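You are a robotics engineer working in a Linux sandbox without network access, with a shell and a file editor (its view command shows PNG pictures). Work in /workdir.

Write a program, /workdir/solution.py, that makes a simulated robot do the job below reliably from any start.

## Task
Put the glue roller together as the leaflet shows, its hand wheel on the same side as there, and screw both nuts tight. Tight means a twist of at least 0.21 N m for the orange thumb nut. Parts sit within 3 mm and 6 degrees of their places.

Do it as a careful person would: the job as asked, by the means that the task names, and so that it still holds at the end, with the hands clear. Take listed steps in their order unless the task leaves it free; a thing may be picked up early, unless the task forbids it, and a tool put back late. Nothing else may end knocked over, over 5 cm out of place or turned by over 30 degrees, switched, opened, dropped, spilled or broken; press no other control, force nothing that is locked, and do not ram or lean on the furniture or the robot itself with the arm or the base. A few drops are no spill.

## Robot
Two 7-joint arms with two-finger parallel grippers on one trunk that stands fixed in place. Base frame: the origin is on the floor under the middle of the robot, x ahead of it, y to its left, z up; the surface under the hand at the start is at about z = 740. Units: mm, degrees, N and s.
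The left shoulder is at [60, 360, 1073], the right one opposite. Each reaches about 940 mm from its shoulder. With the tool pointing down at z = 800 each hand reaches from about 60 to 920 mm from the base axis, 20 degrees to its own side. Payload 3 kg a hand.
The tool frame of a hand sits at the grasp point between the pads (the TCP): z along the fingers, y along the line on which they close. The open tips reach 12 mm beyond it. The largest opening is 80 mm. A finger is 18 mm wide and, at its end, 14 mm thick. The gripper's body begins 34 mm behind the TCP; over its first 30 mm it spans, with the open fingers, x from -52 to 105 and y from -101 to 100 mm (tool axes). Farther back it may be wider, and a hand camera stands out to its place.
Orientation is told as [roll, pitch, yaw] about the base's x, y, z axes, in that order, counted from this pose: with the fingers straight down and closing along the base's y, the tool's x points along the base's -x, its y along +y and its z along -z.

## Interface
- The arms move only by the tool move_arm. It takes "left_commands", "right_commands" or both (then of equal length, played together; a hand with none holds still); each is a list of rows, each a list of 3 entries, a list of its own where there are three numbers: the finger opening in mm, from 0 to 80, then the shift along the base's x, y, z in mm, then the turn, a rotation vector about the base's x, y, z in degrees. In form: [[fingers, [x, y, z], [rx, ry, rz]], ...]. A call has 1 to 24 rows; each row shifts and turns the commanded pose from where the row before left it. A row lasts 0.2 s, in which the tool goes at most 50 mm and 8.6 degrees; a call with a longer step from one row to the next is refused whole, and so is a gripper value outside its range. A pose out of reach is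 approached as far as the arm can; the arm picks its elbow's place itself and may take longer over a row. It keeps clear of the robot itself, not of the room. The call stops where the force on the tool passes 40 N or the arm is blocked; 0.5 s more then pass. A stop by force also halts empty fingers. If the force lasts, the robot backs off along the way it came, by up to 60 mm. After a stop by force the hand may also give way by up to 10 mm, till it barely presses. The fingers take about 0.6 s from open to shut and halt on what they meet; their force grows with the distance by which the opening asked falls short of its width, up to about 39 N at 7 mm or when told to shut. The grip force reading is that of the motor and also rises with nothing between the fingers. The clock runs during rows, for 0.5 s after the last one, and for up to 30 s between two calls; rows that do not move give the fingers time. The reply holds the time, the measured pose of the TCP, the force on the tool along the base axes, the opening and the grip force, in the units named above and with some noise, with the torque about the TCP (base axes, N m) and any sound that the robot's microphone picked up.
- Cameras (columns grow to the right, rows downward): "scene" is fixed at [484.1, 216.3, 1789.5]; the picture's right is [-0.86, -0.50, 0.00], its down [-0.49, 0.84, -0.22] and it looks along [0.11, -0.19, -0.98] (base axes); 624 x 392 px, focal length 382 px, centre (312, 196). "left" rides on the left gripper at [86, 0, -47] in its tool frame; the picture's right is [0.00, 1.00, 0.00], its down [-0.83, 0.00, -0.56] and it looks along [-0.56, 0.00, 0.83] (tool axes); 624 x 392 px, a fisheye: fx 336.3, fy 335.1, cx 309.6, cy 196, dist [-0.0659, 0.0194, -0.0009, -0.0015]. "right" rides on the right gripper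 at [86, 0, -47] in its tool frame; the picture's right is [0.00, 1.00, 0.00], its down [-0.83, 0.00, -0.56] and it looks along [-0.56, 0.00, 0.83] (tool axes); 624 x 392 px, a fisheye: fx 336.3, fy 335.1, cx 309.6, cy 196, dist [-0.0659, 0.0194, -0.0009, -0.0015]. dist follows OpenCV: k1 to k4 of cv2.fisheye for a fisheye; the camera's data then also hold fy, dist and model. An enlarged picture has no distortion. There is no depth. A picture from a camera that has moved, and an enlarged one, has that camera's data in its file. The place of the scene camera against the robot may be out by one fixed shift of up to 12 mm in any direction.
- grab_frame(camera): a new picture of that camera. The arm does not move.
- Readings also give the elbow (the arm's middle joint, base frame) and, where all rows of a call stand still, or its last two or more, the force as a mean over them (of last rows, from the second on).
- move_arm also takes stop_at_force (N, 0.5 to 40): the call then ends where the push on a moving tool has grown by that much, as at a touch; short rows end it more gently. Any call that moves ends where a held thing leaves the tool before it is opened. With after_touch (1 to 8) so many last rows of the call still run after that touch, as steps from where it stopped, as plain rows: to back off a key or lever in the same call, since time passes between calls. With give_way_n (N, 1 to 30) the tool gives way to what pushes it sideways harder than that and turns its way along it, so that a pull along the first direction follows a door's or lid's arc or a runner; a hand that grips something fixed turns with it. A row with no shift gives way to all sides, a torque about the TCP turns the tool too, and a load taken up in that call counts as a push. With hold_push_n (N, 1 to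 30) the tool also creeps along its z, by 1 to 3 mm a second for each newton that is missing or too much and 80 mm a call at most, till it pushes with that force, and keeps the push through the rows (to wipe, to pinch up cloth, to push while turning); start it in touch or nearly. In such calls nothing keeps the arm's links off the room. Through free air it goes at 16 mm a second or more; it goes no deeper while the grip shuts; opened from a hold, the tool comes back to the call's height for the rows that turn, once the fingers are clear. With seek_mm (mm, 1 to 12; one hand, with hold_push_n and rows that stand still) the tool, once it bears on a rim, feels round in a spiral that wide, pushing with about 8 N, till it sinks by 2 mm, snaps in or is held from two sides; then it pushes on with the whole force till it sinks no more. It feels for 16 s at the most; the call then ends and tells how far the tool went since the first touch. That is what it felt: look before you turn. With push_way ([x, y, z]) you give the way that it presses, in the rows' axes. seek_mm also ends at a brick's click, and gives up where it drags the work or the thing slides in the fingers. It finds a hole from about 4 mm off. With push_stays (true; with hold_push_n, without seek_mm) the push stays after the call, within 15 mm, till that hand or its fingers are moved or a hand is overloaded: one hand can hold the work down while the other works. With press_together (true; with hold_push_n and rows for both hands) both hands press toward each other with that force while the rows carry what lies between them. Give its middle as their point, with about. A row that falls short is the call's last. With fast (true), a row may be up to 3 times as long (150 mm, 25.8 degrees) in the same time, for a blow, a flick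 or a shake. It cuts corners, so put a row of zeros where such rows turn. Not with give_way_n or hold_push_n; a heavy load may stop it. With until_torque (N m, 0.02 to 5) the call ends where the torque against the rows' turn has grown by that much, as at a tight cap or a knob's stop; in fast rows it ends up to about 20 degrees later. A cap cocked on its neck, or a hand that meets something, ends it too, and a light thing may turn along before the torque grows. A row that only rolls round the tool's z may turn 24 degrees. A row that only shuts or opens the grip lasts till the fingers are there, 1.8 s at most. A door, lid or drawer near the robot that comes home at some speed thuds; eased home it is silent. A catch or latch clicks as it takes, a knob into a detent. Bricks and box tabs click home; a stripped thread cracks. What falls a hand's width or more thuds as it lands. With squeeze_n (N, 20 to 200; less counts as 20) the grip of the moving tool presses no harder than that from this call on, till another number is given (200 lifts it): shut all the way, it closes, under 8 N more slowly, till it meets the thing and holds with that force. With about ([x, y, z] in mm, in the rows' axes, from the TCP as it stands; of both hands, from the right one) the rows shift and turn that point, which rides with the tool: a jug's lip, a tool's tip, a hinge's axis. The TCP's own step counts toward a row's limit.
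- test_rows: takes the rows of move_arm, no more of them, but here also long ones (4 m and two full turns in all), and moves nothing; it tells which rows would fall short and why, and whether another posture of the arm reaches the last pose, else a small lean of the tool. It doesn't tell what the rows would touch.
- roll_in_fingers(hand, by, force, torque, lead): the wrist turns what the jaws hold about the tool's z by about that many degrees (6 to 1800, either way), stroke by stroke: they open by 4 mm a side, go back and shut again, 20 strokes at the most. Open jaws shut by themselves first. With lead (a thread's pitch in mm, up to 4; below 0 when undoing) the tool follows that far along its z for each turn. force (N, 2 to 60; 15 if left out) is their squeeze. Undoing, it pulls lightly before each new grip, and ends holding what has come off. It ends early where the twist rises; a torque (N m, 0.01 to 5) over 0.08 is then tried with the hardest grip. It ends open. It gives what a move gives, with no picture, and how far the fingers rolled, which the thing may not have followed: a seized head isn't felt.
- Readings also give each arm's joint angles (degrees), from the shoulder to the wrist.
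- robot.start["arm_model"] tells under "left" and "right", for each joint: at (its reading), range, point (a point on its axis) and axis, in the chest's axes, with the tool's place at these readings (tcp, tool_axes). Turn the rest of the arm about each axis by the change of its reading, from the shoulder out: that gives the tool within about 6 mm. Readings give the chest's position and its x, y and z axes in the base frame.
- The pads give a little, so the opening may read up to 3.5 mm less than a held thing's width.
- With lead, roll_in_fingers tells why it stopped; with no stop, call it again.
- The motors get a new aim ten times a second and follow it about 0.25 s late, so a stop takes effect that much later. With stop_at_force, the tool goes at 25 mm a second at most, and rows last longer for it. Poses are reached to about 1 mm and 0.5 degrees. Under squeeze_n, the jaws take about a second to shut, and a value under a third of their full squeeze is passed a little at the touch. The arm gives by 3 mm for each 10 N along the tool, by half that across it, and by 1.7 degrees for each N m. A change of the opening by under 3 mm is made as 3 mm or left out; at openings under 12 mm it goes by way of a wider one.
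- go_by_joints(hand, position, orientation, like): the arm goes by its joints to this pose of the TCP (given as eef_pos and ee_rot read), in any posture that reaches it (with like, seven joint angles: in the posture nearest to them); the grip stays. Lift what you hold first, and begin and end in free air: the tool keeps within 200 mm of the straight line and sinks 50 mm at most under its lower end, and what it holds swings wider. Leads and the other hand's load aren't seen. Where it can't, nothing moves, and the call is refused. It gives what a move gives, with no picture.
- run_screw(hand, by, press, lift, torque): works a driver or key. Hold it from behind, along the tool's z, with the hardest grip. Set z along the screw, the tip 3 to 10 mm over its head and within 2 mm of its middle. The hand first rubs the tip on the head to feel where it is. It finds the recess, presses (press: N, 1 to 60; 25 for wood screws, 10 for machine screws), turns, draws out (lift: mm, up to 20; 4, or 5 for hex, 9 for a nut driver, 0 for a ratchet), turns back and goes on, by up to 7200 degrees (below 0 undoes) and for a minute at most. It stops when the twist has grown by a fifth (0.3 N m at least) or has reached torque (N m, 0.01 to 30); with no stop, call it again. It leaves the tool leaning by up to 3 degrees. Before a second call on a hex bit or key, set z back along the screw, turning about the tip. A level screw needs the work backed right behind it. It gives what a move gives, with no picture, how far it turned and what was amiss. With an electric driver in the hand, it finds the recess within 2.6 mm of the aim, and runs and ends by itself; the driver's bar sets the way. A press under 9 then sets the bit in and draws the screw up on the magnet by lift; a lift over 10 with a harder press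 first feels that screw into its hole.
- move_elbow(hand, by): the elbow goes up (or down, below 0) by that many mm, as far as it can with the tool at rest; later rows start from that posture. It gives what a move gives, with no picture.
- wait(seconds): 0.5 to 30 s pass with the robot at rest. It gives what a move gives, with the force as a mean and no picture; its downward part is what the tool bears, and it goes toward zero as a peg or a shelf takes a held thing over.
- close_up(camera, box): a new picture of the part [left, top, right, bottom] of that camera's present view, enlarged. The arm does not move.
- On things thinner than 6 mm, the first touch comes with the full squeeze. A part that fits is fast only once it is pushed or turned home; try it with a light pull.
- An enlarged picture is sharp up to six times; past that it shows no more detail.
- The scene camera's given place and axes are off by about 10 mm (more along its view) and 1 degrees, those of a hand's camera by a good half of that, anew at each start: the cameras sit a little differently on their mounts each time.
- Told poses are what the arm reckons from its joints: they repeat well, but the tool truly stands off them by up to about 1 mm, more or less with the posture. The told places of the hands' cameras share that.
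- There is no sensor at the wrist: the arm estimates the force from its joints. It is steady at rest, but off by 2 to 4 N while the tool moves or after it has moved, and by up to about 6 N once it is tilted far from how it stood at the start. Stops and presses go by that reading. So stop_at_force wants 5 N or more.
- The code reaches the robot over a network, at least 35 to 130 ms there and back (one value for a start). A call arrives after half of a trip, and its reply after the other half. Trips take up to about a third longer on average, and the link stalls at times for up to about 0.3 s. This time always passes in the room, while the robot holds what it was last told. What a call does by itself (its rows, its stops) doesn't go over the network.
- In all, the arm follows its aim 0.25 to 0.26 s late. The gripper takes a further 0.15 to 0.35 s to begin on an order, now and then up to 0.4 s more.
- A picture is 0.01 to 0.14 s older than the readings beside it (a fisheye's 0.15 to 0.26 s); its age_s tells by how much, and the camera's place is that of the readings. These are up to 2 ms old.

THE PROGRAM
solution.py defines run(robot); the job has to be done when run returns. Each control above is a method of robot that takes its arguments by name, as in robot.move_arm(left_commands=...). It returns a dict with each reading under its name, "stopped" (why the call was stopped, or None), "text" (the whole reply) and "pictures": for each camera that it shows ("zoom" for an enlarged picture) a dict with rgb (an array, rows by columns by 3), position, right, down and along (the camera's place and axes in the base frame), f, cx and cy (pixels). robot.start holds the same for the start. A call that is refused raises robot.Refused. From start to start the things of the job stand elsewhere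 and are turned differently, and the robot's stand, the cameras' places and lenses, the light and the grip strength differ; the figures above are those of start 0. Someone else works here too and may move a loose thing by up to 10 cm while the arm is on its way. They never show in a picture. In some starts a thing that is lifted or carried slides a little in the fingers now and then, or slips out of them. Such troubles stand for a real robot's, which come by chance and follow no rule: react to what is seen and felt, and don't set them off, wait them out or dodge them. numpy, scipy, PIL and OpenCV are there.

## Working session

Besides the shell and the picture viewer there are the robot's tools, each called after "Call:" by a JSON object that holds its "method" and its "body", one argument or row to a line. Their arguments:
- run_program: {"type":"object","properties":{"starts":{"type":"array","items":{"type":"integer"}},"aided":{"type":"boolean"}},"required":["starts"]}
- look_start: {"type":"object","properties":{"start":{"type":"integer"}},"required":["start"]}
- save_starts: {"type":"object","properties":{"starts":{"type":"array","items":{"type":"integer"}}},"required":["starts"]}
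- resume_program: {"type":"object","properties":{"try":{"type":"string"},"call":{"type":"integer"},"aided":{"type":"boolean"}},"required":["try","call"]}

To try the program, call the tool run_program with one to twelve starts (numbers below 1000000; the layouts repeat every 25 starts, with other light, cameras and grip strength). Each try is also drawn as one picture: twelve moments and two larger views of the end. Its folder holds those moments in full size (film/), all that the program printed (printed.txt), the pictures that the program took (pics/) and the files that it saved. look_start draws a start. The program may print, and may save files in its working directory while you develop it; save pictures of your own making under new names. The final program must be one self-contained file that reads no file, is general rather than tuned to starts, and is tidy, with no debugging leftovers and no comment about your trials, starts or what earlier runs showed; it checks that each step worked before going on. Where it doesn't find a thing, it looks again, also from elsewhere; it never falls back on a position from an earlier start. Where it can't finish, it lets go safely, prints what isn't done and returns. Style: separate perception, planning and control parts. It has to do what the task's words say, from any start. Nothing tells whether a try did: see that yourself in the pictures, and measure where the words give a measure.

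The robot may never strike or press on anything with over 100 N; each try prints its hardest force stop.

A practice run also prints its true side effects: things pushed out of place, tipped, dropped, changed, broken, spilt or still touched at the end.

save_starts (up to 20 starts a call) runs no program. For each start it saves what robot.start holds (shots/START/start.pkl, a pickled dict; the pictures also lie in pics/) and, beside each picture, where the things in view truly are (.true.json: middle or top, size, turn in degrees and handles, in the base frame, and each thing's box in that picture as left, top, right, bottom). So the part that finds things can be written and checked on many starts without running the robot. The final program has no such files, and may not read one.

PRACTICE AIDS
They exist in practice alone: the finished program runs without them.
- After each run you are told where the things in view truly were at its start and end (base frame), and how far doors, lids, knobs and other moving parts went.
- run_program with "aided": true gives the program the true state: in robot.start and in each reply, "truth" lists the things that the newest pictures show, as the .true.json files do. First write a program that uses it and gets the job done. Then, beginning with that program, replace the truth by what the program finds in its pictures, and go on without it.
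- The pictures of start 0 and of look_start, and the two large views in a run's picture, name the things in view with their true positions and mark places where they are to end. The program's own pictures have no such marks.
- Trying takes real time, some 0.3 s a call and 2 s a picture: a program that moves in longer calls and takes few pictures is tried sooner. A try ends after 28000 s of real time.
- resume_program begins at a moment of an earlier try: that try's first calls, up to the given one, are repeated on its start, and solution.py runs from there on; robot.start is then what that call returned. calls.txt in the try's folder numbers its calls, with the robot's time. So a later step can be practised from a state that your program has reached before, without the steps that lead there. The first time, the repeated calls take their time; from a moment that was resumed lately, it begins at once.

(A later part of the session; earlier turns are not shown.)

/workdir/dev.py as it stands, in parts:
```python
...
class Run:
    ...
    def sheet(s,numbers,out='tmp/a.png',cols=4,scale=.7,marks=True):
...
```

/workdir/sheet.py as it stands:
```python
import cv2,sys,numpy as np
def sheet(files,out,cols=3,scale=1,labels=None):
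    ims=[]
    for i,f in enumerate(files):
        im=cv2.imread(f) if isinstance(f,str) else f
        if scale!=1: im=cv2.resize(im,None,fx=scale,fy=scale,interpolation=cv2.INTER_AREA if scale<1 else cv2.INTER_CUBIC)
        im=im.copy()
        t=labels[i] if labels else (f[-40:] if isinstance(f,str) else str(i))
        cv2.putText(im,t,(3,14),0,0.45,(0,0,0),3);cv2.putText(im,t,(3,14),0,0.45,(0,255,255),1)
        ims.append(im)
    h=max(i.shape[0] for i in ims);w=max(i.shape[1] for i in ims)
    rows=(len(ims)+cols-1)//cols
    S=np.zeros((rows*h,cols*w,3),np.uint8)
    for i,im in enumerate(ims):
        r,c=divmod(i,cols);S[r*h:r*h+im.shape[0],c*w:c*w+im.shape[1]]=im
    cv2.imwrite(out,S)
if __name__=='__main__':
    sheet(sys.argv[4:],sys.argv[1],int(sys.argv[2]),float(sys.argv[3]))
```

```bash
cd /workdir && cat src/40_control.py && cat src/50_survey.py
```

```text
# ======================================================================================
# Control: one arm's moves, grip and pictures
# ======================================================================================
class Setback(Exception):
    """A step did not work out; it may be tried again after a new look."""


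class Hopeless(Exception):
    """The job can't be finished."""


class Arm:
    """Keeps the pose that the arm was last told (aim), what it reads, and what it holds."""

    def __init__(self, robot, side):
        self.robot, self.side = robot, side
        start = robot.start
        chest = pose(start["chest position"], np.array(start["chest axes"]).T)
        self.kinematics = Kinematics(start["arm_model"][side], chest)
        self.read(start)
        self.aim, self.opening, self.first_joints = self.tool, min(self.gap, FULL_OPENING), self.joints
        self.camera = Camera(start["pictures"][side], self.tool)
        self.load, self.grasp, self.origin = None, None, None

    def read(self, reply):
        def value(name):
            return np.array(reply[f"{self.side}_{name}"], float)

        rotation = Rotation.from_euler("xyz", value("ee_rot"), degrees=True).as_matrix()
        self.tool = pose(value("eef_pos"), rotation) @ DOWN
        self.gap, self.force, self.moment = float(value("finger_gap")), value("contact_force"), value("moment")
        self.joints = value("joint angles")
        self.stopped, self.report, self.steady = reply["stopped"], reply["text"], False

    @property
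    def hand(self):
        return hand_solids(round(self.gap), round(self.gap))

    @property
    def wound_up(self):
        return abs(self.joints[2]) > 40

    def bodies(self):
        return [(self.hand, np.eye(4))] + ([(self.load.solids, inverse(self.grasp.tool))] if self.load else [])

    def _call(self, control, **arguments):
        try:
            self.read(getattr(self.robot, control)(**arguments))
        except self.robot.Refused as refusal:
            raise Setback(f"{control} was refused: {refusal}") from refusal

    def _send(self, rows, **options):
        """Play rows; False if the arm stopped or fell short."""
        self._call("move_arm", **{f"{self.side}_commands": rows}, **options)
        return not self.stopped and "out of reach" not in self.report

    def follow(self, way, step=45.0, **options):
        """Go through these poses in rows of at most `step` mm; False if the arm did not get there."""
        rows = []
        for goal in way:
            start = self.aim
            distance, angle = difference(start, goal)
            count = int(max(distance / step, angle / 8.3)) + 1
            for share in np.arange(1, count + 1) / count:
                between = blend(start, goal, share)
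                move = (between[:3, 3] - self.aim[:3, 3]).round(1)
                spin = rotation_vector(between @ inverse(self.aim))
                rows.append([self.opening, move.tolist(), spin.tolist()])
                self.aim = pose(self.aim[:3, 3] + move, between[:3, :3])
        for first in range(0, len(rows), 24):
            if not self._send(rows[first:first + 24], **options):
                self.aim = self.tool
                return False
        return True

    def feel_to(self, goal, step=5.0, force=12.0):
        """Go there slowly; False at a touch. The force is only estimated, so a stop counts if it comes twice."""
        return any(self.follow([goal], step, stop_at_force=float(force)) for _ in range(2))

    def feel_for_seat(self):
        """With the held part on a rim: circle, pressing lightly, till it slips in; give how far it sank."""
        level = self.tool[2, 3]
        self._send([[self.opening, [0, 0, 0], [0, 0, 0]]] * 3, hold_push_n=8.0, seek_mm=3.0, push_way=[0, 0, -1])
        self.aim = self.tool
        return level - self.tool[2, 3]

    def set_fingers(self, opening):
        self.opening = float(np.clip(opening, 0, FULL_OPENING))
        self._send([[self.opening, [0, 0, 0], [0, 0, 0]]])

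    def holds(self):
        return self.load is not None and -4.5 < self.gap - self.grasp.width < 3

    def check_hold(self):
        if not self.holds():
            raise Setback(f"the {self.load.kind.name} is no longer held as it was")

    def screw(self, **options):
        self._call("roll_in_fingers", hand=self.side, **options)
        self.aim, self.opening = self.tool, min(self.gap, FULL_OPENING)

    def raise_elbow(self):
        """The elbow drifts aside from move to move, and the plans count on it being up."""
        if abs(self.joints[2]) > 15:
            self._call("move_elbow", hand=self.side, by=200)

    def unwind_to(self, goal):
        """In free air: go there by the joints, into a posture like the first one."""
        angles = Rotation.from_matrix((goal @ DOWN)[:3, :3]).as_euler("xyz", degrees=True)
        self._call("go_by_joints", hand=self.side, position=goal[:3, 3].tolist(), orientation=angles.tolist(),
                   like=self.first_joints.tolist())
        self.aim = self.tool

    def settle(self):
        if not self.steady:
            self.read(self.robot.wait(seconds=0.5))
            self.steady = True

    def photograph(self, point, radius):
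        """An enlarged picture of what lies within the radius round a point."""
        self.settle()
        view = self.tool @ self.camera.mount @ self.camera.correction
        seen = apply(inverse(view), point)
        middle = np.clip(self.camera.pixels(seen), 30, PICTURE_SIZE - 30)
        half = max(50.0, self.camera.focal[0] * np.arctan(radius / np.linalg.norm(seen)))
        box = np.r_[np.maximum(middle - half, 0), np.minimum(middle + half, PICTURE_SIZE)]
        shot = self.robot.close_up(camera=self.side, box=box.astype(int).tolist())["pictures"]["zoom"]
        self.camera.note(shot, self.tool)
        return Picture(shot, self.camera, self.hand)


# ======================================================================================
# The bench: what is known to be where, and the looks that keep that true
# ======================================================================================
WORK_AREA = np.array([(490.0, -570.0), (990.0, 570.0)])
PARTS = [step.kind for step in STEPS]
BOARDS = (ROLLER_BOARD, BEARING_BOARD)
MOST_ODDNESS = 2.0


def oddness(patch, kind):
    """How unlike that kind of part a patch is: 0 at best, inf for the wrong colour. Glare may leave
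    only a sliver of orange, so its size tells less."""
    sides = np.sort(kind.shape.solids.high - kind.shape.solids.low)
    usual = sides[1] * sides[2] * (0.6 if kind.rolls else 0.9)
    if patch.colour == kind.colour or {patch.colour, kind.colour} == {"gold", "orange"}:
        weight = 0.55 if patch.colour == "orange" else 1.0
        return weight * abs(np.log(patch.area / usual)) + (patch.colour != kind.colour)
    return np.inf


class Bench:
    def __init__(self, robot):
        self.arms = [Arm(robot, "left"), Arm(robot, "right")]
        self.things = []
        self.overviews = []
        self.survey_eyes = {}
        self.last_seen = {}

    def all_of(self, *kinds):
        return [thing for thing in self.things if thing.kind in kinds]

    @property
    def frame(self):
        return self.all_of(FRAME)[0]

    def others(self, *left_out):
        held = [arm.load for arm in self.arms]
        return [thing for thing in self.things if thing not in left_out and thing not in held]

    def nearest_arm(self, point):
        return nearest(self.arms, point)

    def missing(self):
        return [kind for kind in dict.fromkeys(PARTS) if len(self.all_of(kind)) < PARTS.count(kind)]

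    def forget(self, thing):
        """Take a part's place as unknown, so that it will be looked for."""
        if thing in self.things and not thing.step:
            self.things.remove(thing)
            self.last_seen[thing.kind] = thing.centre

    def parts_for(self, step):
        """The part that is at a step's seat, or else the loose ones of its kind."""
        if step.kind in self.missing():
            self.seek(step)
        things = self.all_of(step.kind)
        things = [thing for thing in things if thing.step is step] or [thing for thing in things if not thing.step]
        if not things:
            raise Hopeless(f"the {step.kind.name} is nowhere to be seen")
        return things

    def seek(self, step):
        """Look for a missing part: at its seat if it got that far, round its last place, then all over."""
        kind, seat, areas = step.kind, self.frame.pose @ step.seat, [WORK_AREA] * 4
        if kind in self.last_seen:
            spot = np.clip(self.last_seen[kind][:2], WORK_AREA[0] + 80, WORK_AREA[1] - 80)
            areas = [(spot - 135, spot + 135)] * 2 + areas
            if np.linalg.norm(spot - apply(seat, kind.shape.centre)[:2]) < 25:
                thing = Thing(kind, seat)
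                if self.inspect(self.nearest_arm(spot), thing, step) > FAIR_SCORE:
                    self.things.append(thing)
        for area in areas:
            if kind in self.missing():
                self.identify([patch for arm in sorted(self.arms, key=self.is_parked)
                               for patch in self.patches_in(self.look_over(arm, *area))])

    def set_frame(self, place):
        move = on_table(place) @ inverse(self.frame.pose)
        for thing in self.things:
            if thing.step or thing.kind is FRAME:
                thing.pose = move @ thing.pose

    @staticmethod
    def rest_pose(arm):
        x, y, _ = arm.kinematics.shoulder
        return shift(x + 390, y + 160 * np.sign(y), TABLE_TOP + 310) @ DOWN

    def is_parked(self, arm):
        return difference(arm.aim, self.rest_pose(arm))[0] < 20

    def park(self, arm):
        """Take a hand out of the way; if no route is found, straight up and from there by the joints."""
        rest = self.rest_pose(arm)
        if self.is_parked(arm):
            return
        if plan_route(arm, Obstacles(self.others()), rest):
            self._travel(arm, rest)
        elif not arm.follow([shift(z=max(rest[2, 3] - arm.aim[2, 3], 0)) @ arm.aim], 25):
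            raise Setback(f"the {arm.side} hand could not rise")
        if arm.wound_up or not self.is_parked(arm):
            arm.unwind_to(rest)

    def travel(self, arm, goal):
        """Bring the tool to the goal, with the other arm out of the way."""
        for other in self.arms:
            if other is not arm:
                self.park(other)
        self._travel(arm, goal)

    def _travel(self, arm, goal):
        arm.aim = arm.tool
        way = plan_route(arm, Obstacles(self.others()), goal)
        if way is None:
            raise Setback("no free way leads there")
        arrived = arm.follow(way, 35.0)
        failure = arm.stopped or "out of reach"
        arm.raise_elbow()
        if not arrived:
            raise Setback(f"the {arm.side} arm was stopped on its way: {failure}")
        if difference(arm.aim, goal)[0] > 0.5 and not arm.feel_to(goal):
            raise Setback(f"the {arm.side} hand met something on its way down")

    def go_and_see(self, arm, point, radius, distance, drawback, blockers=()):
        """Go where the camera sees round the point; False if there is no such place."""
        obstacles = Obstacles(self.others())
        tool = plan_view(arm, obstacles, Obstacles(blockers), point, 0.5 * radius, distance, drawback)
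        if tool is None:
            tool = plan_view(arm, obstacles, Obstacles([]), point, 0.2 * radius, distance, drawback)
        if tool is not None:
            self.travel(arm, tool)
        return tool is not None

    def first_look(self, *kinds):
        """Find the leaflet or the frame, with the hand higher than anything on the table."""
        found = {}
        for (ahead, aside), arm in itertools.product(((560, 70), (500, 200), (620, 0)), self.arms):
            side = np.sign(arm.kinematics.shoulder[1])
            self.travel(arm, shift(ahead, side * aside, TABLE_TOP + 320) @ turn(EZ, -side * aside / 8)
                        @ turn(EY, -20) @ DOWN)
            picture = arm.photograph(np.array([830, 0, TABLE_TOP + 20]), 290)
            reds = sorted(colour_patches(picture, ["red"], height=TABLE_TOP + 30), key=lambda patch: -patch.area)
            places = {FRAME: [seed for red in reds[:2] for seed in grid(red.centre[:2] - 72, red.centre[:2] + 72, 48)],
                      LEAFLET: grid((800, -300), (1150, 300), 36)}
            for kind in kinds:
                if places[kind] and kind not in found:
                    match = search(kind, places[kind], [picture], 24, blockers=[Thing(*item) for item in found.items()])
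                    if match.score > GOOD_SCORE and match.seen > 0.3:
                        found[kind] = on_table(match.pose)
                        self.overviews = [picture] if kind is LEAFLET else self.overviews
            if len(found) == len(kinds):
                return found
        raise Setback(f"the {' or the '.join(kind.name for kind in kinds)} is not to be seen")

    def measure_frame(self, arm, count):
        """Look at the frame from several sides, which also tells how the camera sits on the hand."""
        pictures, sightings, blockers = [], [], self.others(self.frame)
        views = itertools.cycle([((0, -18, 50), 135, 320), ((-45, 0, 85), 90, 175), ((45, 0, 85), 90, 175)])
        for spot, radius, distance in itertools.islice(views, count):
            point = apply(self.frame.pose, spot)
            eyes = [picture.eye for picture in pictures]
            if self.go_and_see(arm, point, 0.7 * radius, distance, partial(sameness, point, eyes)):
                picture = arm.photograph(point, radius)
                match = search(FRAME, [self.frame.centre], [picture], 18, blockers=blockers)
                if match.score > GOOD_SCORE and same_pose(FRAME, match.pose, self.frame.pose, 45, 15):
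                    pictures.append(picture)
                    sightings.append(match.pose)
        match = calibrate(pictures, sightings, blockers) if len(pictures) > 1 else None
        if match is None or match.score <= GOOD_SCORE:
            raise Setback("the frame is not where it was")
        self.set_frame(match.pose)
        if not arm.camera.cast.any():
            arm.camera.cast = colour_cast(pictures, self.frame, blockers)

    def check_frame(self):
        """Make sure of the frame's place, and find it anew if it has been moved."""
        try:
            self.measure_frame(self.nearest_arm(self.frame.centre), 3)
        except Setback:
            self.set_frame(self.first_look(FRAME)[FRAME])
            self.measure_frame(self.nearest_arm(self.frame.centre), 3)

    def see_frame(self, picture, blockers=()):
        """The frame's pose as this picture shows it or, if too little of it shows, as last seen."""
        frame = self.frame
        match = best_fit(FRAME, [frame.pose], [picture], ON_TABLE, self.others(frame) + list(blockers), (1, 4))
        unmoved = same_pose(FRAME, match.pose, frame.pose, 2, 1)
        if match.seen > 0.1 and match.score > (POOR_SCORE if unmoved else GOOD_SCORE):
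            self.set_frame(match.pose)
            return match.pose
        if match.seen > 0.3:
            raise Setback("the frame is not where it was")
        return frame.pose

    def inspect(self, arm, thing, step):
        """Look for a part at its seat or on the way in, from a second side unless it plainly sits there.
        Note where it is, and give the score of the fit."""
        kind, others, pictures = thing.kind, self.others(thing), []

        def drawback(eye):
            eyes = [picture.eye for picture in pictures]
            return hidden_share(thing, Obstacles(others), eye) + sameness(thing.centre, eyes, eye)

        while not thing.step and len(pictures) < 2:
            if not self.go_and_see(arm, thing.centre, 0, 230, drawback):
                raise Setback(f"the {kind.name} can't be looked at")
            pictures.append(arm.photograph(thing.centre, kind.shape.radius + 45))
            seat = self.see_frame(pictures[-1]) @ step.seat
            match = fit_at_seat(step, seat, pictures, others)
            if match.score > GOOD_SCORE:
                thing.pose = slid_over(kind, match.pose, seat, pictures[0].eye) if len(pictures) == 1 else match.pose
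                if sits_at(kind, thing.pose, seat):
                    thing.step, thing.pose = step, thing.pose if kind is NUT else self.frame.pose @ step.seat
        return match.score

    def photograph_patch(self, arm, patch, waiting, count, distance, earlier=()):
        """Get that many pictures of a patch, and on the way of the waiting ones that show well."""
        tall = self.all_of(FRAME, LEAFLET) if patch.colour else []
        while len(patch.pictures) < count:
            eyes = list(earlier) + [picture.eye for picture in patch.pictures]
            drawback = partial(sameness, patch.centre, eyes)
            if not self.go_and_see(arm, patch.centre, patch.radius, distance, drawback, tall):
                return
            eye = (arm.tool @ arm.camera.mount)[:3, 3]
            for other in [patch] + waiting:
                sight = eye - other.centre
                if other is patch or (
                        len(other.pictures) < count and np.linalg.norm(sight) < 1.35 * distance
                        and angle_between(sight, EZ) < 52
                        and all(angle_between(sight, picture.eye - other.centre) > 28 for picture in other.pictures)
                        and in_sight(arm, arm.tool, other.centre, 0.7 * other.radius, Obstacles(tall))):
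                    other.pictures.append(arm.photograph(other.centre, other.radius))

    def look_over(self, arm, low, high):
        """Photograph this arm's share of a rectangle of the table, tile by tile, from a new side each time."""
        tiles = [Patch(None, np.r_[middle, TABLE_TOP + 10], 0, 165) for middle in grid(low, high, 270)
                 if self.nearest_arm(middle) is arm]
        for k, tile in enumerate(tiles):
            eyes = self.survey_eyes.setdefault(tuple(np.round(tile.centre / 100)), [])
            self.photograph_patch(arm, tile, [] if eyes else tiles[k + 1:], 1, 320, eyes)
            eyes += [picture.eye for picture in tile.pictures]
        return [tile for tile in tiles if tile.pictures]

    def find_furniture(self, arm, pictures):
        leaflet = self.all_of(LEAFLET)[0]
        self.overviews += pictures
        match = search(LEAFLET, [leaflet.centre], self.overviews, 24, blockers=self.others(leaflet))
        if match.score > GOOD_SCORE:
            leaflet.pose = on_table(match.pose)
        if all(self.nearest_arm(board.centre) is not arm for board in self.all_of(*BOARDS)):
            seeds = [seed for seed in grid(WORK_AREA[0] + 90, WORK_AREA[1] - 90, 60) if self.nearest_arm(seed) is arm]
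            matches = {kind: search(kind, seeds, pictures, 30) for kind in BOARDS if not self.all_of(kind)}
            kind = max(matches, key=lambda kind: matches[kind].evidence, default=None)
            if kind and matches[kind].score > 0.35:
                self.things.append(Thing(kind, on_table(matches[kind].pose)))

    def patches_in(self, tiles):
        colours = sorted({kind.colour for kind in PARTS})
        return [patch for tile in tiles for patch in colour_patches(tile.pictures[0], colours, self.others())
                if np.abs(patch.centre - tile.centre).max() < tile.radius
                and (patch.centre[:2] > WORK_AREA[0]).all() and (patch.centre[:2] < WORK_AREA[1]).all()]

    def explained(self, patch):
        return any(thing.solids.distance(apply(inverse(thing.pose), patch.centre[None]))[0] < 10
                   or np.linalg.norm(thing.centre - patch.centre) < 18
                   for thing in self.all_of(*PARTS) if thing in self.others())

    def survey(self):
        self.things = [Thing(*item) for item in self.first_look(FRAME, LEAFLET).items()]
        for again in (False, True):
            patches = []
            for arm in self.arms if self.missing() else ():
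                if not again:
                    self.measure_frame(arm, 6)
                if tiles := self.look_over(arm, *WORK_AREA):
                    self.find_furniture(arm, [tile.pictures[0] for tile in tiles])
                    patches += self.patches_in(tiles)
            self.identify(patches)
        return True

    def identify(self, found):
        """Find out which missing parts the patches are, the likeliest ones first."""
        patches = []
        for patch in sorted(found, key=lambda patch: -patch.area):
            if not any(other.colour == patch.colour and np.linalg.norm(other.centre - patch.centre) < 20
                       for other in patches):
                patch.radius = 1.15 * patch.radius + 30
                patches.append(patch)

        def least_oddness(patch):
            return min([oddness(patch, kind) for kind in self.missing()], default=np.inf)

        doubtful = []
        for limit, arm in itertools.product((0.7, MOST_ODDNESS), sorted(self.arms, key=self.is_parked)):
            while mine := sorted([patch for patch in patches if least_oddness(patch) < limit
                                  and self.nearest_arm(patch.centre) is arm and not self.explained(patch)],
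                                 key=lambda patch: (-len(patch.pictures), least_oddness(patch))):
                patches.remove(mine[0])
                self.photograph_patch(arm, mine[0], mine[1:], 2, 290)
                doubtful += self.recognise(arm, mine[0])
                mine[0].pictures.clear()
        for _, thing in sorted(doubtful, key=lambda guess: -guess[0]):
            if thing.kind in self.missing() and Obstacles(self.others()).admit(thing.kind, thing.pose):
                self.things.append(thing)

    def recognise(self, arm, patch):
        """Note the missing part that a patch turns out to be. If that is in doubt even after a second look,
        give the guesses with their merits instead."""
        kinds = [kind for kind in self.missing() if oddness(patch, kind) < MOST_ODDNESS]
        obstacles, guesses = Obstacles(self.others()), []
        for second_look in (False, True):
            if len(patch.pictures) < 2:
                break
            matches = {kind: search(kind, [patch.centre], patch.pictures, 56 if kind.rolls else 24,
                                    (0, 7, 14) if kind.rolls else (0, BOARD_THICKNESS), self.others(),
                                    partial(obstacles.bear, kind))
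                       for kind in kinds}
            kinds = sorted((kind for kind in kinds if matches[kind].score > 0.35 and matches[kind].tint > 0.15),
                           key=lambda kind: -matches[kind].score)
            for kind in kinds:
                match = matches[kind]
                merit = match.score - 0.16 * (not obstacles.bear(kind, match.pose))
                thing = Thing(kind, obstacles.rested(kind, match.pose))
                if match.seen > 0.6 and merit > SURE_SCORE:
                    self.things.append(thing)
                    return []
                if match.seen > 0.3 and merit > FAIR_SCORE:
                    guesses.append((merit, thing))
            if not kinds or second_look:
                break
            eyes = [picture.eye for picture in patch.pictures]
            centre = apply(matches[kinds[0]].pose, kinds[0].shape.centre)
            patch = Patch(patch.colour, centre, patch.area, kinds[0].shape.radius + 25)
            self.photograph_patch(arm, patch, [], 2, 250, eyes)
        return guesses
```

```bash
cd /workdir && awk '$1>=349 && $1<=362' runs/038_start212/moves.txt | cut -c1-330; echo; awk '$1>=426 && $1<=436' runs/038_start212/moves.txt | cut -c1-330; echo; awk '$1>=584 && $1<=590' runs/038_start212/moves.txt | cut -c1-330; cat > tmp/s.py <<'E'
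from dev import *
r=Run('038_start212')
r.sheet([94,95,96,110,139,142],cols=3,scale=.8)
E
./py tmp/s.py
```

```text
349 l 1 [0 0 0] [0 0 0] open 60 {} | at [861.8 209.2 945.3] lag [ 0.2  0.  -0. ] [ 0.1  0.1 -0.3] F [-0.3  1.2 -0.8] M [-0.1  0.1  0. ] 0.03 gap 59.3 q [13 51 -3 64  2 52 70] 
350 l 24 [ 14.9  52.8 -13.8] [  48.   -32.5 -155.7] open 60 {} | at [876.6 261.8 930.9] lag [-2.7 -9.4  1.8] [-11.7   8.3  25.2] F [-1.4  1.6 -0.9] M [-0.2  0.1  0. ] 0.04 gap 59.3 q [-19  53  33  78 -28  29 -89] 
351 l 4 [ 2.6  9.2 -2.4] [ 11.9  -8.5 -25.1] open 60 {} | at [878.8 271.  929.1] lag [-0.5 -0.2  0. ] [0.1 0.1 0.2] F [-0.9  1.2 -1.8] M [-0.2 -0.1  0.1] 0.08 gap 59.3 q [ -24   56   39   78  -34   27 -116] 
353 l 21 [   0.     0.  -104.1] [0. 0. 0.] open 60 {'stop_at_force': 12.0} | at [879.3 270.9 825. ] lag [-0.  -0.3  0. ] [-0.1  0.1  0.3] F [-0.1  0.8 -1.4] M [-0.   0.2  0.1] 0.09 gap 59.3 q [  -8   60   18   76   -5   16 -134] 
356 l 3 [  4.6  -5.4 -13.2] [-0.  -0.  -0.3] open 60 {'stop_at_force': 12.0} | at [883.3 265.2 811.2] lag [-0.9  0.1 -0.6] [-0.1  0.  -0.1] F [-1.   1.5 -2.4] M [-0.2 -0.1  0.1] 0.11 gap 59.3 q [  -8   63   18   73   -6   16 -135] 
357 l 5 [  6.8  -7.9 -18.2] [ 0.  0. -0.] open 60 {'stop_at_force': 12.0} | at [890.2 257.9 793.6] lag [-0.8  0.7  0. ] [-0.1  0.  -0.1] F [-1.3  2.5 -1. ] M [-0.2  0.1  0.2] 0.19 gap 59.3 q [  -6   67   18   69   -6   16 -134] 
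358 l 3 [ 1.3 -1.6 -3.5] [ 0.  0. -0.] open 60 {'stop_at_force': 7.0} | at [891.3 256.2 790.1] lag [-1.   0.6  0. ] [-0.1 -0.  -0.1] F [-0.8  0.6  0. ] M [-0.1  0.1  0.3] 0.26 gap 59.3 q [  -6   68   18   68   -6   17 -134] 
359 l 1 [0 0 0] [0 0 0] open 0 {} | at [892.2 256.7 794.6] lag [-0.1  1.1  4.5] [-0.2 -0.3 -0.1] F [-1.6  0.9  5.7] M [-0.1  0.1  0.2] 0.24 gap 0.0 q [  -6   67   18   68   -6   17 -134] 
360 l 1 [0 0 0] [0 0 0] open 60 {} | at [892.4 256.9 794. ] lag [0.1 1.3 3.9] [-0.2 -0.2 -0.2] F [-1.   1.6 -1.4] M [-0.2 -0.1  0.1] 0.12 gap 60.0 q [  -6   67   18   68   -6   17 -134] 
361 l 9 [-12.9  15.2  34.7] [0. 0. 0.] open 60 {'stop_at_force': 12.0} | at [878.7 271.3 824.7] lag [-0.7  0.5 -0.1] [-0.2 -0.2 -0.2] F [ 0.9  0.3 -1.4] M [-0.1  0.   0. ] 0.03 gap 60.0 q [  -9   60   19   76   -6   15 -134] 

426 l 22 [   0.    0. -107.] [-0.  0.  0.] open 59 {'stop_at_force': 12.0} | at [881.3 270.4 829.4] lag [0.3 0.  0.1] [-0.  -0.  -0.2] F [-1.2  0.5 -0.7] M [0.1 0.1 0.1] 0.15 gap 59.2 q [ 15  60 -16  71 -92  10 -25] 
429 l 4 [  5.2  -6.2 -13.4] [0.2 0.7 0. ] open 59 {'stop_at_force': 12.0} | at [886.2 264.3 816.5] lag [-0.4 -0.   0.1] [-0.3 -0.2 -0. ] F [-1.4  0.5 -0.6] M [0.2 0.1 0.1] 0.15 gap 59.2 q [ 14  63 -15  68 -89  11 -29] 
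430 l 5 [  6.6  -7.8 -18.3] [ 0. -0. -0.] open 59 {'stop_at_force': 12.0} | at [892.2 256.5 797.2] lag [-1.  -0.  -0.9] [-0.3 -0.2 -0. ] F [-1.2  1.4 -0.3] M [ 0.1  0.1 -0.1] -0.13 gap 59.2 q [ 14  67 -14  64 -88  12 -30] 
431 l 3 [ 1.3 -1.5 -3.5] [0. 0. 0.] open 59 {'stop_at_force': 7.0} | at [894.  254.6 793.8] lag [-0.5 -0.4 -0.8] [-0.3 -0.2 -0. ] F [-2.2  2.8 -0.3] M [-0.2  0.1 -0.1] -0.14 gap 59.2 q [ 14  67 -13  63 -87  12 -31] 
432 l 1 [0 0 0] [0 0 0] open 0 {} | at [893.8 254.6 795.5] lag [-0.7 -0.4  0.9] [-0.3 -0.2 -0.1] F [-2.7  3.9  2.2] M [-0.2  0.1 -0.2] -0.21 gap 0.0 q [ 14  67 -13  63 -87  12 -31] 
433 l 1 [0 0 0] [0 0 0] open 59 {} | at [893.5 255.  794.4] lag [-1.  -0.  -0.2] [-0.5 -0.3 -0. ] F [-3.2  1.8 -0.6] M [-0.1  0.1 -0.2] -0.16 gap 58.6 q [ 14  67 -13  64 -87  12 -30] 
434 l 9 [-12.7  14.9  34.9] [ 0. -0.  0.] open 59 {'stop_at_force': 12.0} | at [881.5 269.6 829.3] lag [-0.3 -0.3 -0.2] [-0.4 -0.3 -0. ] F [-0.8  1.3 -0.7] M [0.2 0.1 0.1] 0.07 gap 58.6 q [ 15  60 -16  71 -90  10 -27] 

584 l 18 [  0.    0.  -89.9] [ 0. -0. -0.] open 0 {'stop_at_force': 12.0} | at [908.4 241.9 820.1] lag [ 0.1  0.5 -0.2] [-0.1  0.1  0.2] F [-1.3  1.5 -0.9] M [-0.2 -0.   0.1] 0.09 gap 0.0 q [  6  66   3  60 -14  24  18] 
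585 l 8 [ 0.  0. -7.] [ 0.  0. -0.] open 0 {'stop_at_force': 6.0} | at [908.5 241.9 813.4] lag [0.2 0.5 0.1] [-0.1  0.1  0.2] F [-1.6  1.2 -1.8] M [-0.1 -0.1  0.1] 0.08 gap 0.0 q [  6  68   3  60 -14  24  18] 
586 l 2 [ 0.  0. -5.] [ 0.  0. -0.] open 0 {'stop_at_force': 6.0} | at [908.5 241.9 808.4] lag [0.2 0.5 0.1] [-0.1  0.1  0.2] F [-1.3  0.9 -0.6] M [-0.1 -0.1  0.2] 0.19 gap 0.0 q [  6  68   2  59 -14  24  18] 
587 l 6 [ 0.  0. -5.] [ 0.  0. -0.] open 0 {'stop_at_force': 6.0} | at [908.7 242.  803.4] lag [0.4 0.6 0.1] [-0.1  0.1  0.2] F [-1.2  1.6 -1. ] M [-0.1 -0.1  0.1] 0.11 gap 0.0 q [  6  69   2  59 -14  23  18] 
588 l 20 [ 0. 80.  0.] [ 0.  0. -0.] open 0 {'stop_at_force': 20} | at [908.6 321.7 803. ] lag [ 0.3  0.3 -0.3] [-0.1  0.1  0.2] F [-1.1  1.7 -0.8] M [-0.1  0.   0.1] 0.09 gap 0.0 q [ -1  67   5  63 -13  21  11] 
589 l 9 [ 0.  0. 40.] [ 0.  0. -0.] open 0 {'stop_at_force': 12.0} | at [908.5 321.5 843.6] lag [0.2 0.1 0.3] [-0.1  0.1  0.2] F [-1.3  3.  -1.8] M [-0.4 -0.2  0. ] 0.02 gap 0.0 q [ -2  62   6  66 -13  22  11] 
590 l 7 [-68.2  -6.2 147. ] [-0.6 15.9 -0.3] open 0 {} | at [840.1 315.4 989.9] lag [-0.2  0.1 -0.7] [ 0.1 -0.2 -0. ] F [-1.4  3.9 -2.1] M [-0.4  0.  -0.1] -0.08 gap 0.0 q [-4 40 10 77 -8 50  8] 
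```

View /workdir/tmp/a.png

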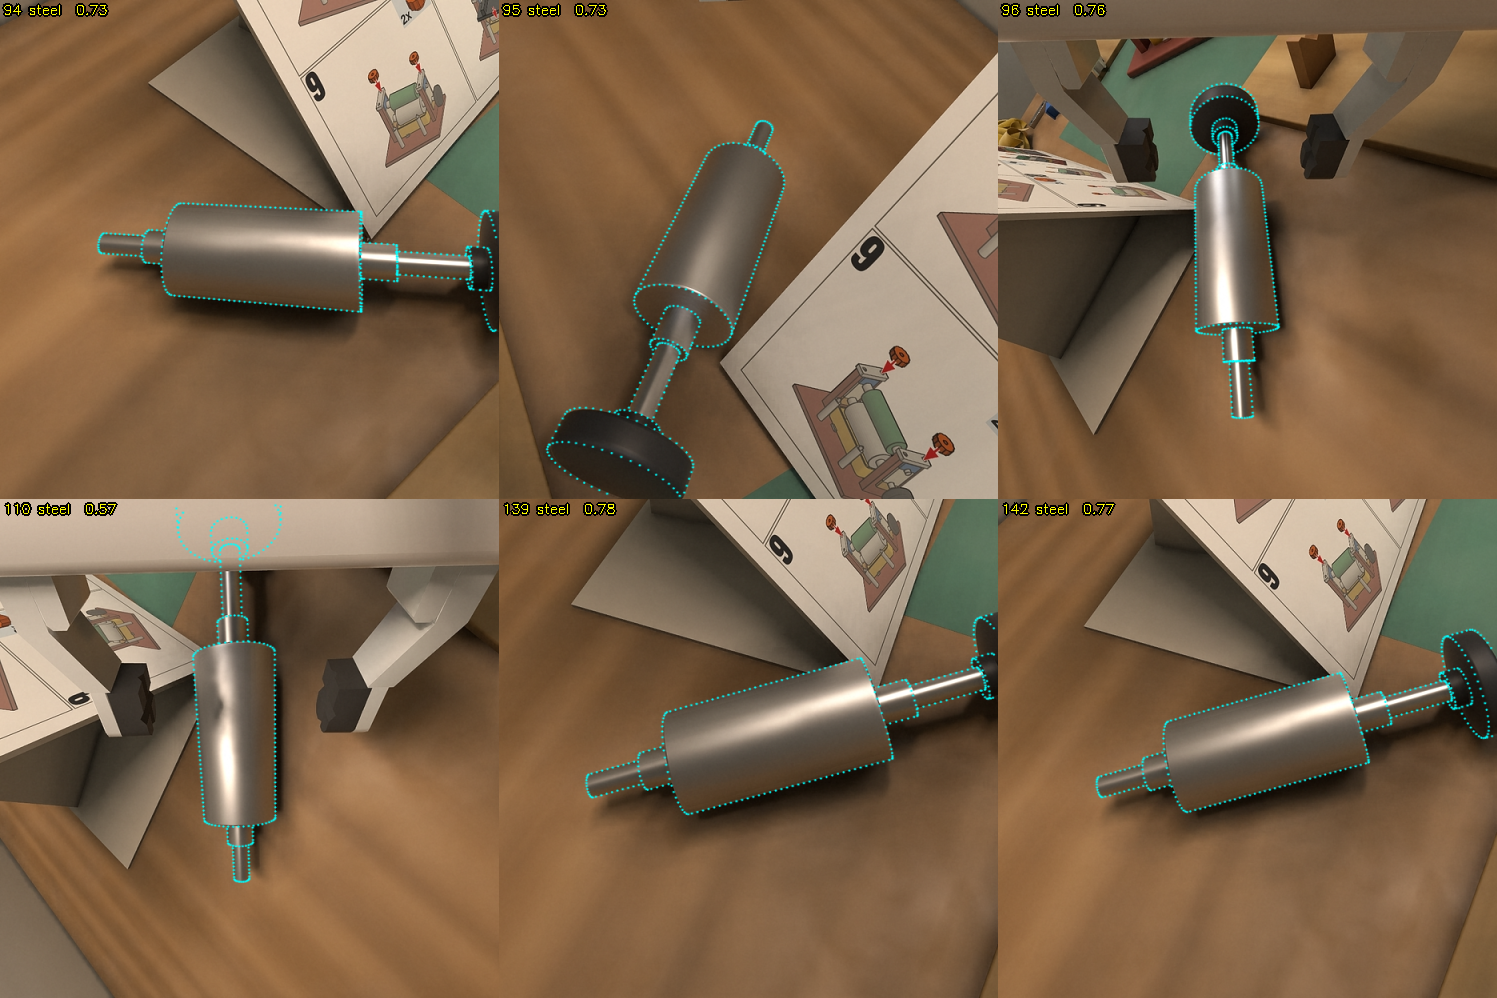

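```bash
cd /workdir && awk -F'[[ ]' '$2>=425 && $2<=612' runs/038_start216/log.txt | grep -v "search frame\|fit frame\|calibrated" | cut -c1-250; cat drops.py; cat offline.py
```

```text
[425 694s r542] STOPPED move_arm stopped in row 7 (left hand): touch
[426 695s r544] STOPPED move_arm stopped in row 4 (left hand): touch
[426 695s r544] lower -> 13.2 left 0.2 F[-0.1  1.1 -1.3]
[432 706s r552]   best frame p[112] 0.75 seen 0.81 tint 0.83 [665.6  -2.5 740.4] [  0.3   0.  -88.2] n1 moved [0.1 0.3 0.4] [0.3 0.  0.1]
[432 706s r552]   best steel roller p[112] 0.78 seen 0.91 tint 0.79 [665.7  -2.2 791.1] [ -0.1  -0.2 -88.2] n4 moved [-0.3  0.4 -1.2] [-0.4 -0.2 -0. ]
[432 706s r552] inspect -> steel roller True 0.78
[432 706s r552] STATE step3 rss 296
[432 706s r553] take nylon bearing [ 829.6 -254.9  769.5] right w19 tcp[  0.   -3.5 -19.8] lean 10 open 37 cost 0.7+0.6
[440 726s r563]   best nylon bearing p[113] 0.77 seen 1.00 tint 1.00 [ 829.2 -255.3  769.7] [179.6   0.1 155.2] n1 moved [ 0.2 -0.5 -0.2] [-0.4 -0.1  0.4]
[444 731s r566] take -> gap 18.9 F[ 0.1  0.7 -0.3] M[ 0.1 -0.1 -0. ] tcp[  0.2  -3.4 -20.3]
[448 735s r571]   best nylon bearing p[114] 0.69 seen 1.00 tint 1.00 [ 829.3 -255.6  809.4] [180.    0.4 154.5] n1 moved [-0.   0.2 -0.4] [-0.1 -0.7  0.2]
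[448 735s r571] pick_up -> gap 18.9 F[ 1.7 -0.5 -1.6] M[ 0.1  0.1 -0.3] tcp[ -0.   -3.6 -19.9] [122.6 122.2 -11.4] x[-0.9  0.4 -0. ]
[449 738s r575] STOPPED move_arm stopped in row 16 (right hand): the held thing left the tool; the commanded pose is now the measured one
[468 772s r599] patches 
[468 772s r599] patches 
[471 777s r603] patches grey 867,30 a1183
[471 777s r603] patches 
[487 803s r620] patches grey 777,-524 a408 | gold 956,-355 a10860 | gold 724,-563 a1516 | grey 900,-547 a565 | gold 942,-300 a1506 | grey 876,2 a401 | white 881,21 a1752
[503 829s r636] patches grey 513,540 a124 | grey 879,30 a1261 | white 882,34 a1582
[511 842s r645]   search nylon bearing p[128, 129] 0.79 seen 1.00 tint 1.00 [880.7  28.6 750.2] [ 77.1 -89.8 168.5] 
[511 842s r646] take nylon bearing [ 835.5 -186.9  769.5] right w19 tcp[  0.   -3.5 -19.8] lean 10 open 37 cost 1.7+0.8
[519 862s r658]   best nylon bearing p[130] 0.69 seen 1.00 tint 0.97 [ 835.2 -186.5  770. ] [179.8   0.   51.1] n1 moved [ 0.2 -0.5 -0.5] [-0.2 -0.   0.3]
[523 868s r661] take -> gap 18.9 F[ 1.6 -0.3 -1.1] M[ 0.1  0.2 -0.1] tcp[ -0.5  -3.4 -19.8]
[527 871s r667]   best nylon bearing p[131] 0.78 seen 1.00 tint 1.00 [ 834.8 -186.3  809.1] [180.   -0.4  50.7] n1 moved [-0.2 -0.4 -0.2] [0.  0.3 0.5]
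[527 871s r667] pick_up -> gap 18.9 F[-0.5  1.1 -1.6] M[ 0.  -0.1 -0.3] tcp[ -0.2  -3.  -19.6] [122.5 121.4 -10.3] x[0.6 0.8 0. ]
[530 877s r675]   best nylon bearing p[132] 0.69 seen 1.00 tint 1.00 [663.6  69.3 916.9] [180.    0.   91.5] n1 moved [0.1 0.  0.1] [0.2 0.4 0.4]
[530 877s r676]   best frame p[132] 0.74 seen 0.37 tint 0.89 [665.1  -2.1 740.2] [  0.    0.  -88.7] n1 moved [-0.4 -0.5  0.2] [ 0.   0.  -0.1]
[530 877s r676] misfit -> [ -0.2   0.6 -39.3] [ 0.   0.2 -0.2]
[534 881s r682]   best nylon bearing p[133] 0.69 seen 1.00 tint 1.00 [663.7  70.2 877.7] [-179.9    0.1   91.4] n1 moved [0.1 0.  0.1] [0.3 0.3 0.5]
[534 881s r682]   best frame p[133] 0.74 seen 0.27 tint 1.00 [664.9  -2.  740.1] [  0.    0.  -88.5] n1 moved [-0.1 -0.2  0.1] [0.  0.  0.2]
[534 881s r682] misfit -> [-0.6 -0.2 -0.2] [ 0.   0.2 -0. ]
[538 884s r686]   best nylon bearing p[134] 0.69 seen 1.00 tint 1.00 [662.9  70.5 877.9] [-179.5   -0.2   91.4] n1 moved [0.1 0.1 0.1] [0.2 0.4 0.5]
[538 884s r686]   best frame p[134] 0.74 seen 0.28 tint 1.00 [664.8  -2.2 740.2] [ -0.    0.  -88.6] n1 moved [ 0.2 -0.1  0.2] [-0.   0.  -0.1]
[538 884s r686] misfit -> [ 0.3 -0.8 -0.3] [-0.2 -0.2 -0. ]
[542 886s r690]   best nylon bearing p[135] 0.69 seen 1.00 tint 1.00 [663.3  69.2 877.5] [-180.     0.    91.4] n1 moved [0.1 0.1 0.1] [0.2 0.3 0.5]
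[542 886s r690]   best frame p[135] 0.73 seen 0.30 tint 1.00 [664.9  -2.1 740. ] [ -0.    0.  -88.4] n1 moved [-0.1  0.  -0. ] [-0.   0.   0.1]
[542 886s r690] misfit -> [-0.2  0.6 -0.1] [0.  0.2 0.1]
[546 889s r695]   best nylon bearing p[136] 0.70 seen 1.00 tint 1.00 [663.3  69.2 877.5] [-179.9    0.    91.5] n1 moved [0.1 0.1 0.1] [0.3 0.3 0.5]
[546 889s r695]   best frame p[136] 0.74 seen 0.30 tint 1.00 [664.8  -2.1 740. ] [ -0.    0.  -88.4] n1 moved [-0. -0. -0.] [-0.  0.  0.]
[546 889s r695] misfit -> [-0.2  0.7 -0.1] [0.  0.2 0.1]
[550 892s r698]   best nylon bearing p[137] 0.68 seen 1.00 tint 1.00 [662.7  70.5 877. ] [-179.3    0.2   91.4] n1 moved [0.1 0.1 0.1] [0.2 0.3 0.5]
[550 892s r698]   best frame p[137] 0.72 seen 0.27 tint 1.00 [664.7  -2.1 740. ] [ -0.    0.  -88.6] n1 moved [ 0.1 -0.1  0. ] [-0.   0.  -0.2]
[550 892s r698] misfit -> [ 0.4 -0.7  0.5] [ 0.3 -0.5 -0.1]
[550 892s r698] line_up -> nylon bearing lean 10 fall 0.0 open 29 cost 1.4 depth 63.5
[553 899s r708] lower -> 63.5 left 0.2 F[ 0.4 -1.   3.3]
[558 906s r714]   best frame p[138] 0.74 seen 0.33 tint 1.00 [665.1  -2.3 740.1] [ -0.    0.  -88.5] n1 moved [0.2 0.4 0.1] [-0.   0.   0.1]
[558 906s r714]   best nylon bearing p[138] 0.80 seen 0.82 tint 0.71 [663.   69.2 814.4] [ -0.   -0.5 -89. ] n14 moved [ 0.5 -0.2  0.7] [-0.  -0.5 -0.5]
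[558 906s r714] inspect -> nylon bearing True 0.80
[558 906s r714] STATE step4 rss 296
[573 937s r740] patches 
[579 951s r749] patches grey 876,30 a1649 | white 876,30 a1752
[585 958s r756]   search nylon bearing p[143, 144] 0.77 seen 1.00 tint 0.98 [880.7  28.4 749.9] [-63.1 -89.8 128.6] 
[598 987s r779] patches 
[603 1000s r787] patches grey 879,31 a1391 | white 880,33 a1626
[609 1008s r794]   search nylon bearing p[149, 150] 0.79 seen 1.00 tint 1.00 [880.7  28.5 750. ] [ 83.  -89.8 162.5] 
"""drops.py RUN.. : offline planning for parts dropped in random poses"""
from offline import *
import collections
def COM(kind): return np.array({FEED_TABLE:(-4.6,0,6),NUT:(0,0,10.3),TROUGH:(0,0,9)}.get(kind,kind.shape.centre),float)
def topple(kind,T):
    if kind.rolls: return T
    P=kind.shape.solids.corners-COM(kind);c=apply(T,COM(kind));floor=apply(T,kind.shape.solids.corners)[:,2].min();R=pose(rotation=T[:3,:3])
    for step in (2,0.5,0.1):
      for _ in range(200):
        opts=[R]+[turn((np.cos(a),np.sin(a),0),step)@R for a in np.arange(16)*np.pi/8]
        k=int(np.argmin([-(P@o[2,:3]).min() for o in opts]))
        if k==0: break
        R=opts[k]
    return shift(c[0],c[1],floor-(P@R[2,:3]).min())@R@pose(-COM(kind))
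def stable(kind):
    S=kind.shape.solids;h=ConvexHull(S.corners);com=COM(kind)
    out={}
    for eq in np.unique(h.equations.round(3),axis=0):
        n=eq[:3];d=S.corners@n+eq[3];P=S.corners[np.abs(d)<0.12];R=align(n,-EZ);Q=apply(R,P)[:,:2];c=apply(R,com)[:2]
        if len(Q)<3: continue
        m=cv2.pointPolygonTest(cv2.convexHull(Q.astype(np.float32)),tuple(map(float,c)),True)
        if m>(0.8 if kind is NUT else 2.5):
            key=max(tuple(np.round(t[:3,:3]@n*3)) for t in kind.twins) if kind is not NUT else round(n[2]*3)
            out.setdefault(key,R)
    return list(out.values())
def solve(b,t,step):
    log=[]
    for leg in range(6):
        p=plan_transfer(b.arms,grasps_of(step.kind),lying_site(t,b.others(t)),seat_site(step,b.frame,b.others(t)))
        if p: return True,log
        p=plan_restaging(b.arms,t,b.others(t),b.frame.pose@step.seat,[])
        if not p:
            p=plan_raking(b.arms,t,b.others(t))
            if not p: return False,log
            t.pose=pose(p[2])@t.pose;log.append(f'rake{np.linalg.norm(p[2]):.0f}/{angle_between(p[1][:3,2],-EZ):.0f}');continue
        p=p[0];t.pose=topple(t.kind,p.leave.rest);log.append(('r' if p.grasp.rough else '')+f'{angle_between(p.leave.rest[:3,2],EZ):.0f}')
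    return False,log
if __name__=='__main__':
    rng=np.random.default_rng(int(sys.argv[1]));res=collections.defaultdict(list)
    only=[int(a) for a in sys.argv[3:]]
    print({k.name:len(grasps_of(k)) for k in KINDS.values() if k.grips})
    for run in ('027_start0','027_start2','027_start4'):
        r=Run(run)
        for k in only or (0,2,3,5,6,8,10,12,13):
            step=STEPS[k];kind=step.kind
            st=r.log['states'][f'step{k-1}' if k else 'dragged']
            for R in ([np.eye(4)] if kind.rolls else stable(kind)):
              for rep in range(int(sys.argv[2])):
                b=Bench(Fake(r.start));b.things=[Thing(KINDS[n],T,STEPS[j] if j is not None else None) for n,T,j in st['things']]
                t=[t for t in b.all_of(kind) if not t.step][0];a=t.centre;O=Obstacles(b.others(t));rel=Relief(b.others(t))
                for _ in range(300):
                    s=rng.random()**2;xy=(a*s+(1-s)*b.frame.centre)[:2]+rng.normal(0,35,2)
                    T=turn(EZ,rng.random()*360)@R@pose(-kind.shape.centre);lev=rel.heights[rel.cells(xy[None])][0]
                    if not 0<=lev<11: continue
                    T=shift(*xy,TABLE_TOP+lev-apply(T,kind.shape.solids.corners)[:,2].min())@T
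                    if O.room(kind.shape.solids,shift(z=1)@T,1)>0.8: break
                else: continue
                t.pose=T;t0=time.time();ok,log=solve(b,t,step)
                res[kind.name,tuple((R[2,:3]).round(1)+0)].append((('ok' if ok else 'NO')+(str(len(log)) if ok and 'r' not in ''.join(log) else '('+','.join(log)+')')+(f'@{apply(inverse(b.frame.pose),t.centre)[:2].round().astype(int)}' if not ok else ''))+(f't{time.time()-t0:.0f}' if time.time()-t0>15 else ''))
    for k,v in res.items(): print(k[0],np.array(k[1]),' '.join(v))
from dev import *
import warnings;warnings.simplefilter("ignore")
class Fake:
    def __init__(s,n): s.start=pickle.load(open(f'/workdir/shots/{n%25}/start.pkl','rb'))
def bench_of(name):
    r=Run(name);b=Bench(Fake(r.start));b.things=[Thing(KINDS[n],T) for n,T,k in r.log.get('first',r.log['things'])]
    if name=='010_start5': b.things=[t for t in b.things if not (t.kind is BAR and np.linalg.norm(t.centre[:2]-(845,-179))<40)]
    for t in b.things:
        if t.kind is TROUGH and t.pose[2,2]<0: t.pose=t.pose@shift(z=29.7)@turn(EX,180)
    for t in b.all_of(*PARTS): t.pose=Obstacles(b.others(t)).rested(t.kind,t.pose)
    return b
def gs(t):
    g=t.grasp;ang=angle_between(g.tool[:3,2],-EZ)
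    return f'{t.arm.side[0]} cost {t.cost:.1f} (g{g.cost:.1f} t{t.take.cost:.1f} l{t.leave.cost:.1f}) w{g.width:.0f} ang {ang:.0f} tcp {g.tool[:3,3].round(0)} lean {angle_between(t.take.tool[:3,2],-EZ):.0f}/{angle_between(t.leave.tool[:3,2],-EZ):.0f} open {t.take.opening-g.width:.0f}/{t.leave.opening-g.width:.0f} fall {t.leave.fall:.0f}'
def play(b,verbose=True):
    say=print if verbose else lambda *a:None
    left,right=b.arms;out=[]
    for _ in range(5):
        t0=time.time();d=Dragging(b.frame,b.others(b.frame),right,left);s=flat(b.frame.pose)
        say('frame',s,'short',d.shortfall(s).round(),'awk',d.awkwardness(s).round(),'margin',d.margin(s).round())
        p=d.plan()
        if not p: break
        say('  pull',p[0].side,p[1].tool[:3,3],len(p[3])*10-10,f'{time.time()-t0:.1f}s');b.set_frame(p[3][-1]);out.append(f'pull{len(p[3])*10-10}')
    out.append(f'short {d.shortfall(s):.0f} awk {d.awkwardness(s):.0f}')
    for step in STEPS:
        for leg in range(4):
            t0=time.time();loose=[t for t in b.all_of(step.kind) if not t.step]
            plans=[(plan_transfer(b.arms,grasps_of(step.kind),lying_site(t,b.others(t)),seat_site(step,b.frame,b.others(t))),t) for t in loose]
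            plans=[p for p in plans if p[0]]
            if plans:
                p,t=min(plans,key=lambda p:p[0].cost);say(step.kind.name[:8],t.centre.round(),gs(p),f'{time.time()-t0:.1f}s');t.step=step;t.pose=p.leave.rest
                if p.cost>9: out.append(f'{step.kind.name[:4]} {p.cost:.0f}')
                break
            t=loose[0];p=plan_restaging(b.arms,t,b.others(t),b.frame.pose@step.seat,[]);p=p and p[0]
            if not p: say('!!! NO PLAN',step.kind.name,show(t.pose));out.append('NO '+step.kind.name);t.step=step;t.pose=b.frame.pose@step.seat;break
            say(' stage',step.kind.name[:8],t.centre.round(),gs(p),show(p.leave.rest),f'{time.time()-t0:.1f}s');t.pose=p.leave.rest;out.append('stage '+step.kind.name[:5])
    return out
if __name__=='__main__':
    print({k.name:len(grasps_of(k)) for k in KINDS.values() if k.grips})
    for a in sys.argv[1:]: print(a,play(bench_of(a),len(sys.argv)<4))
```

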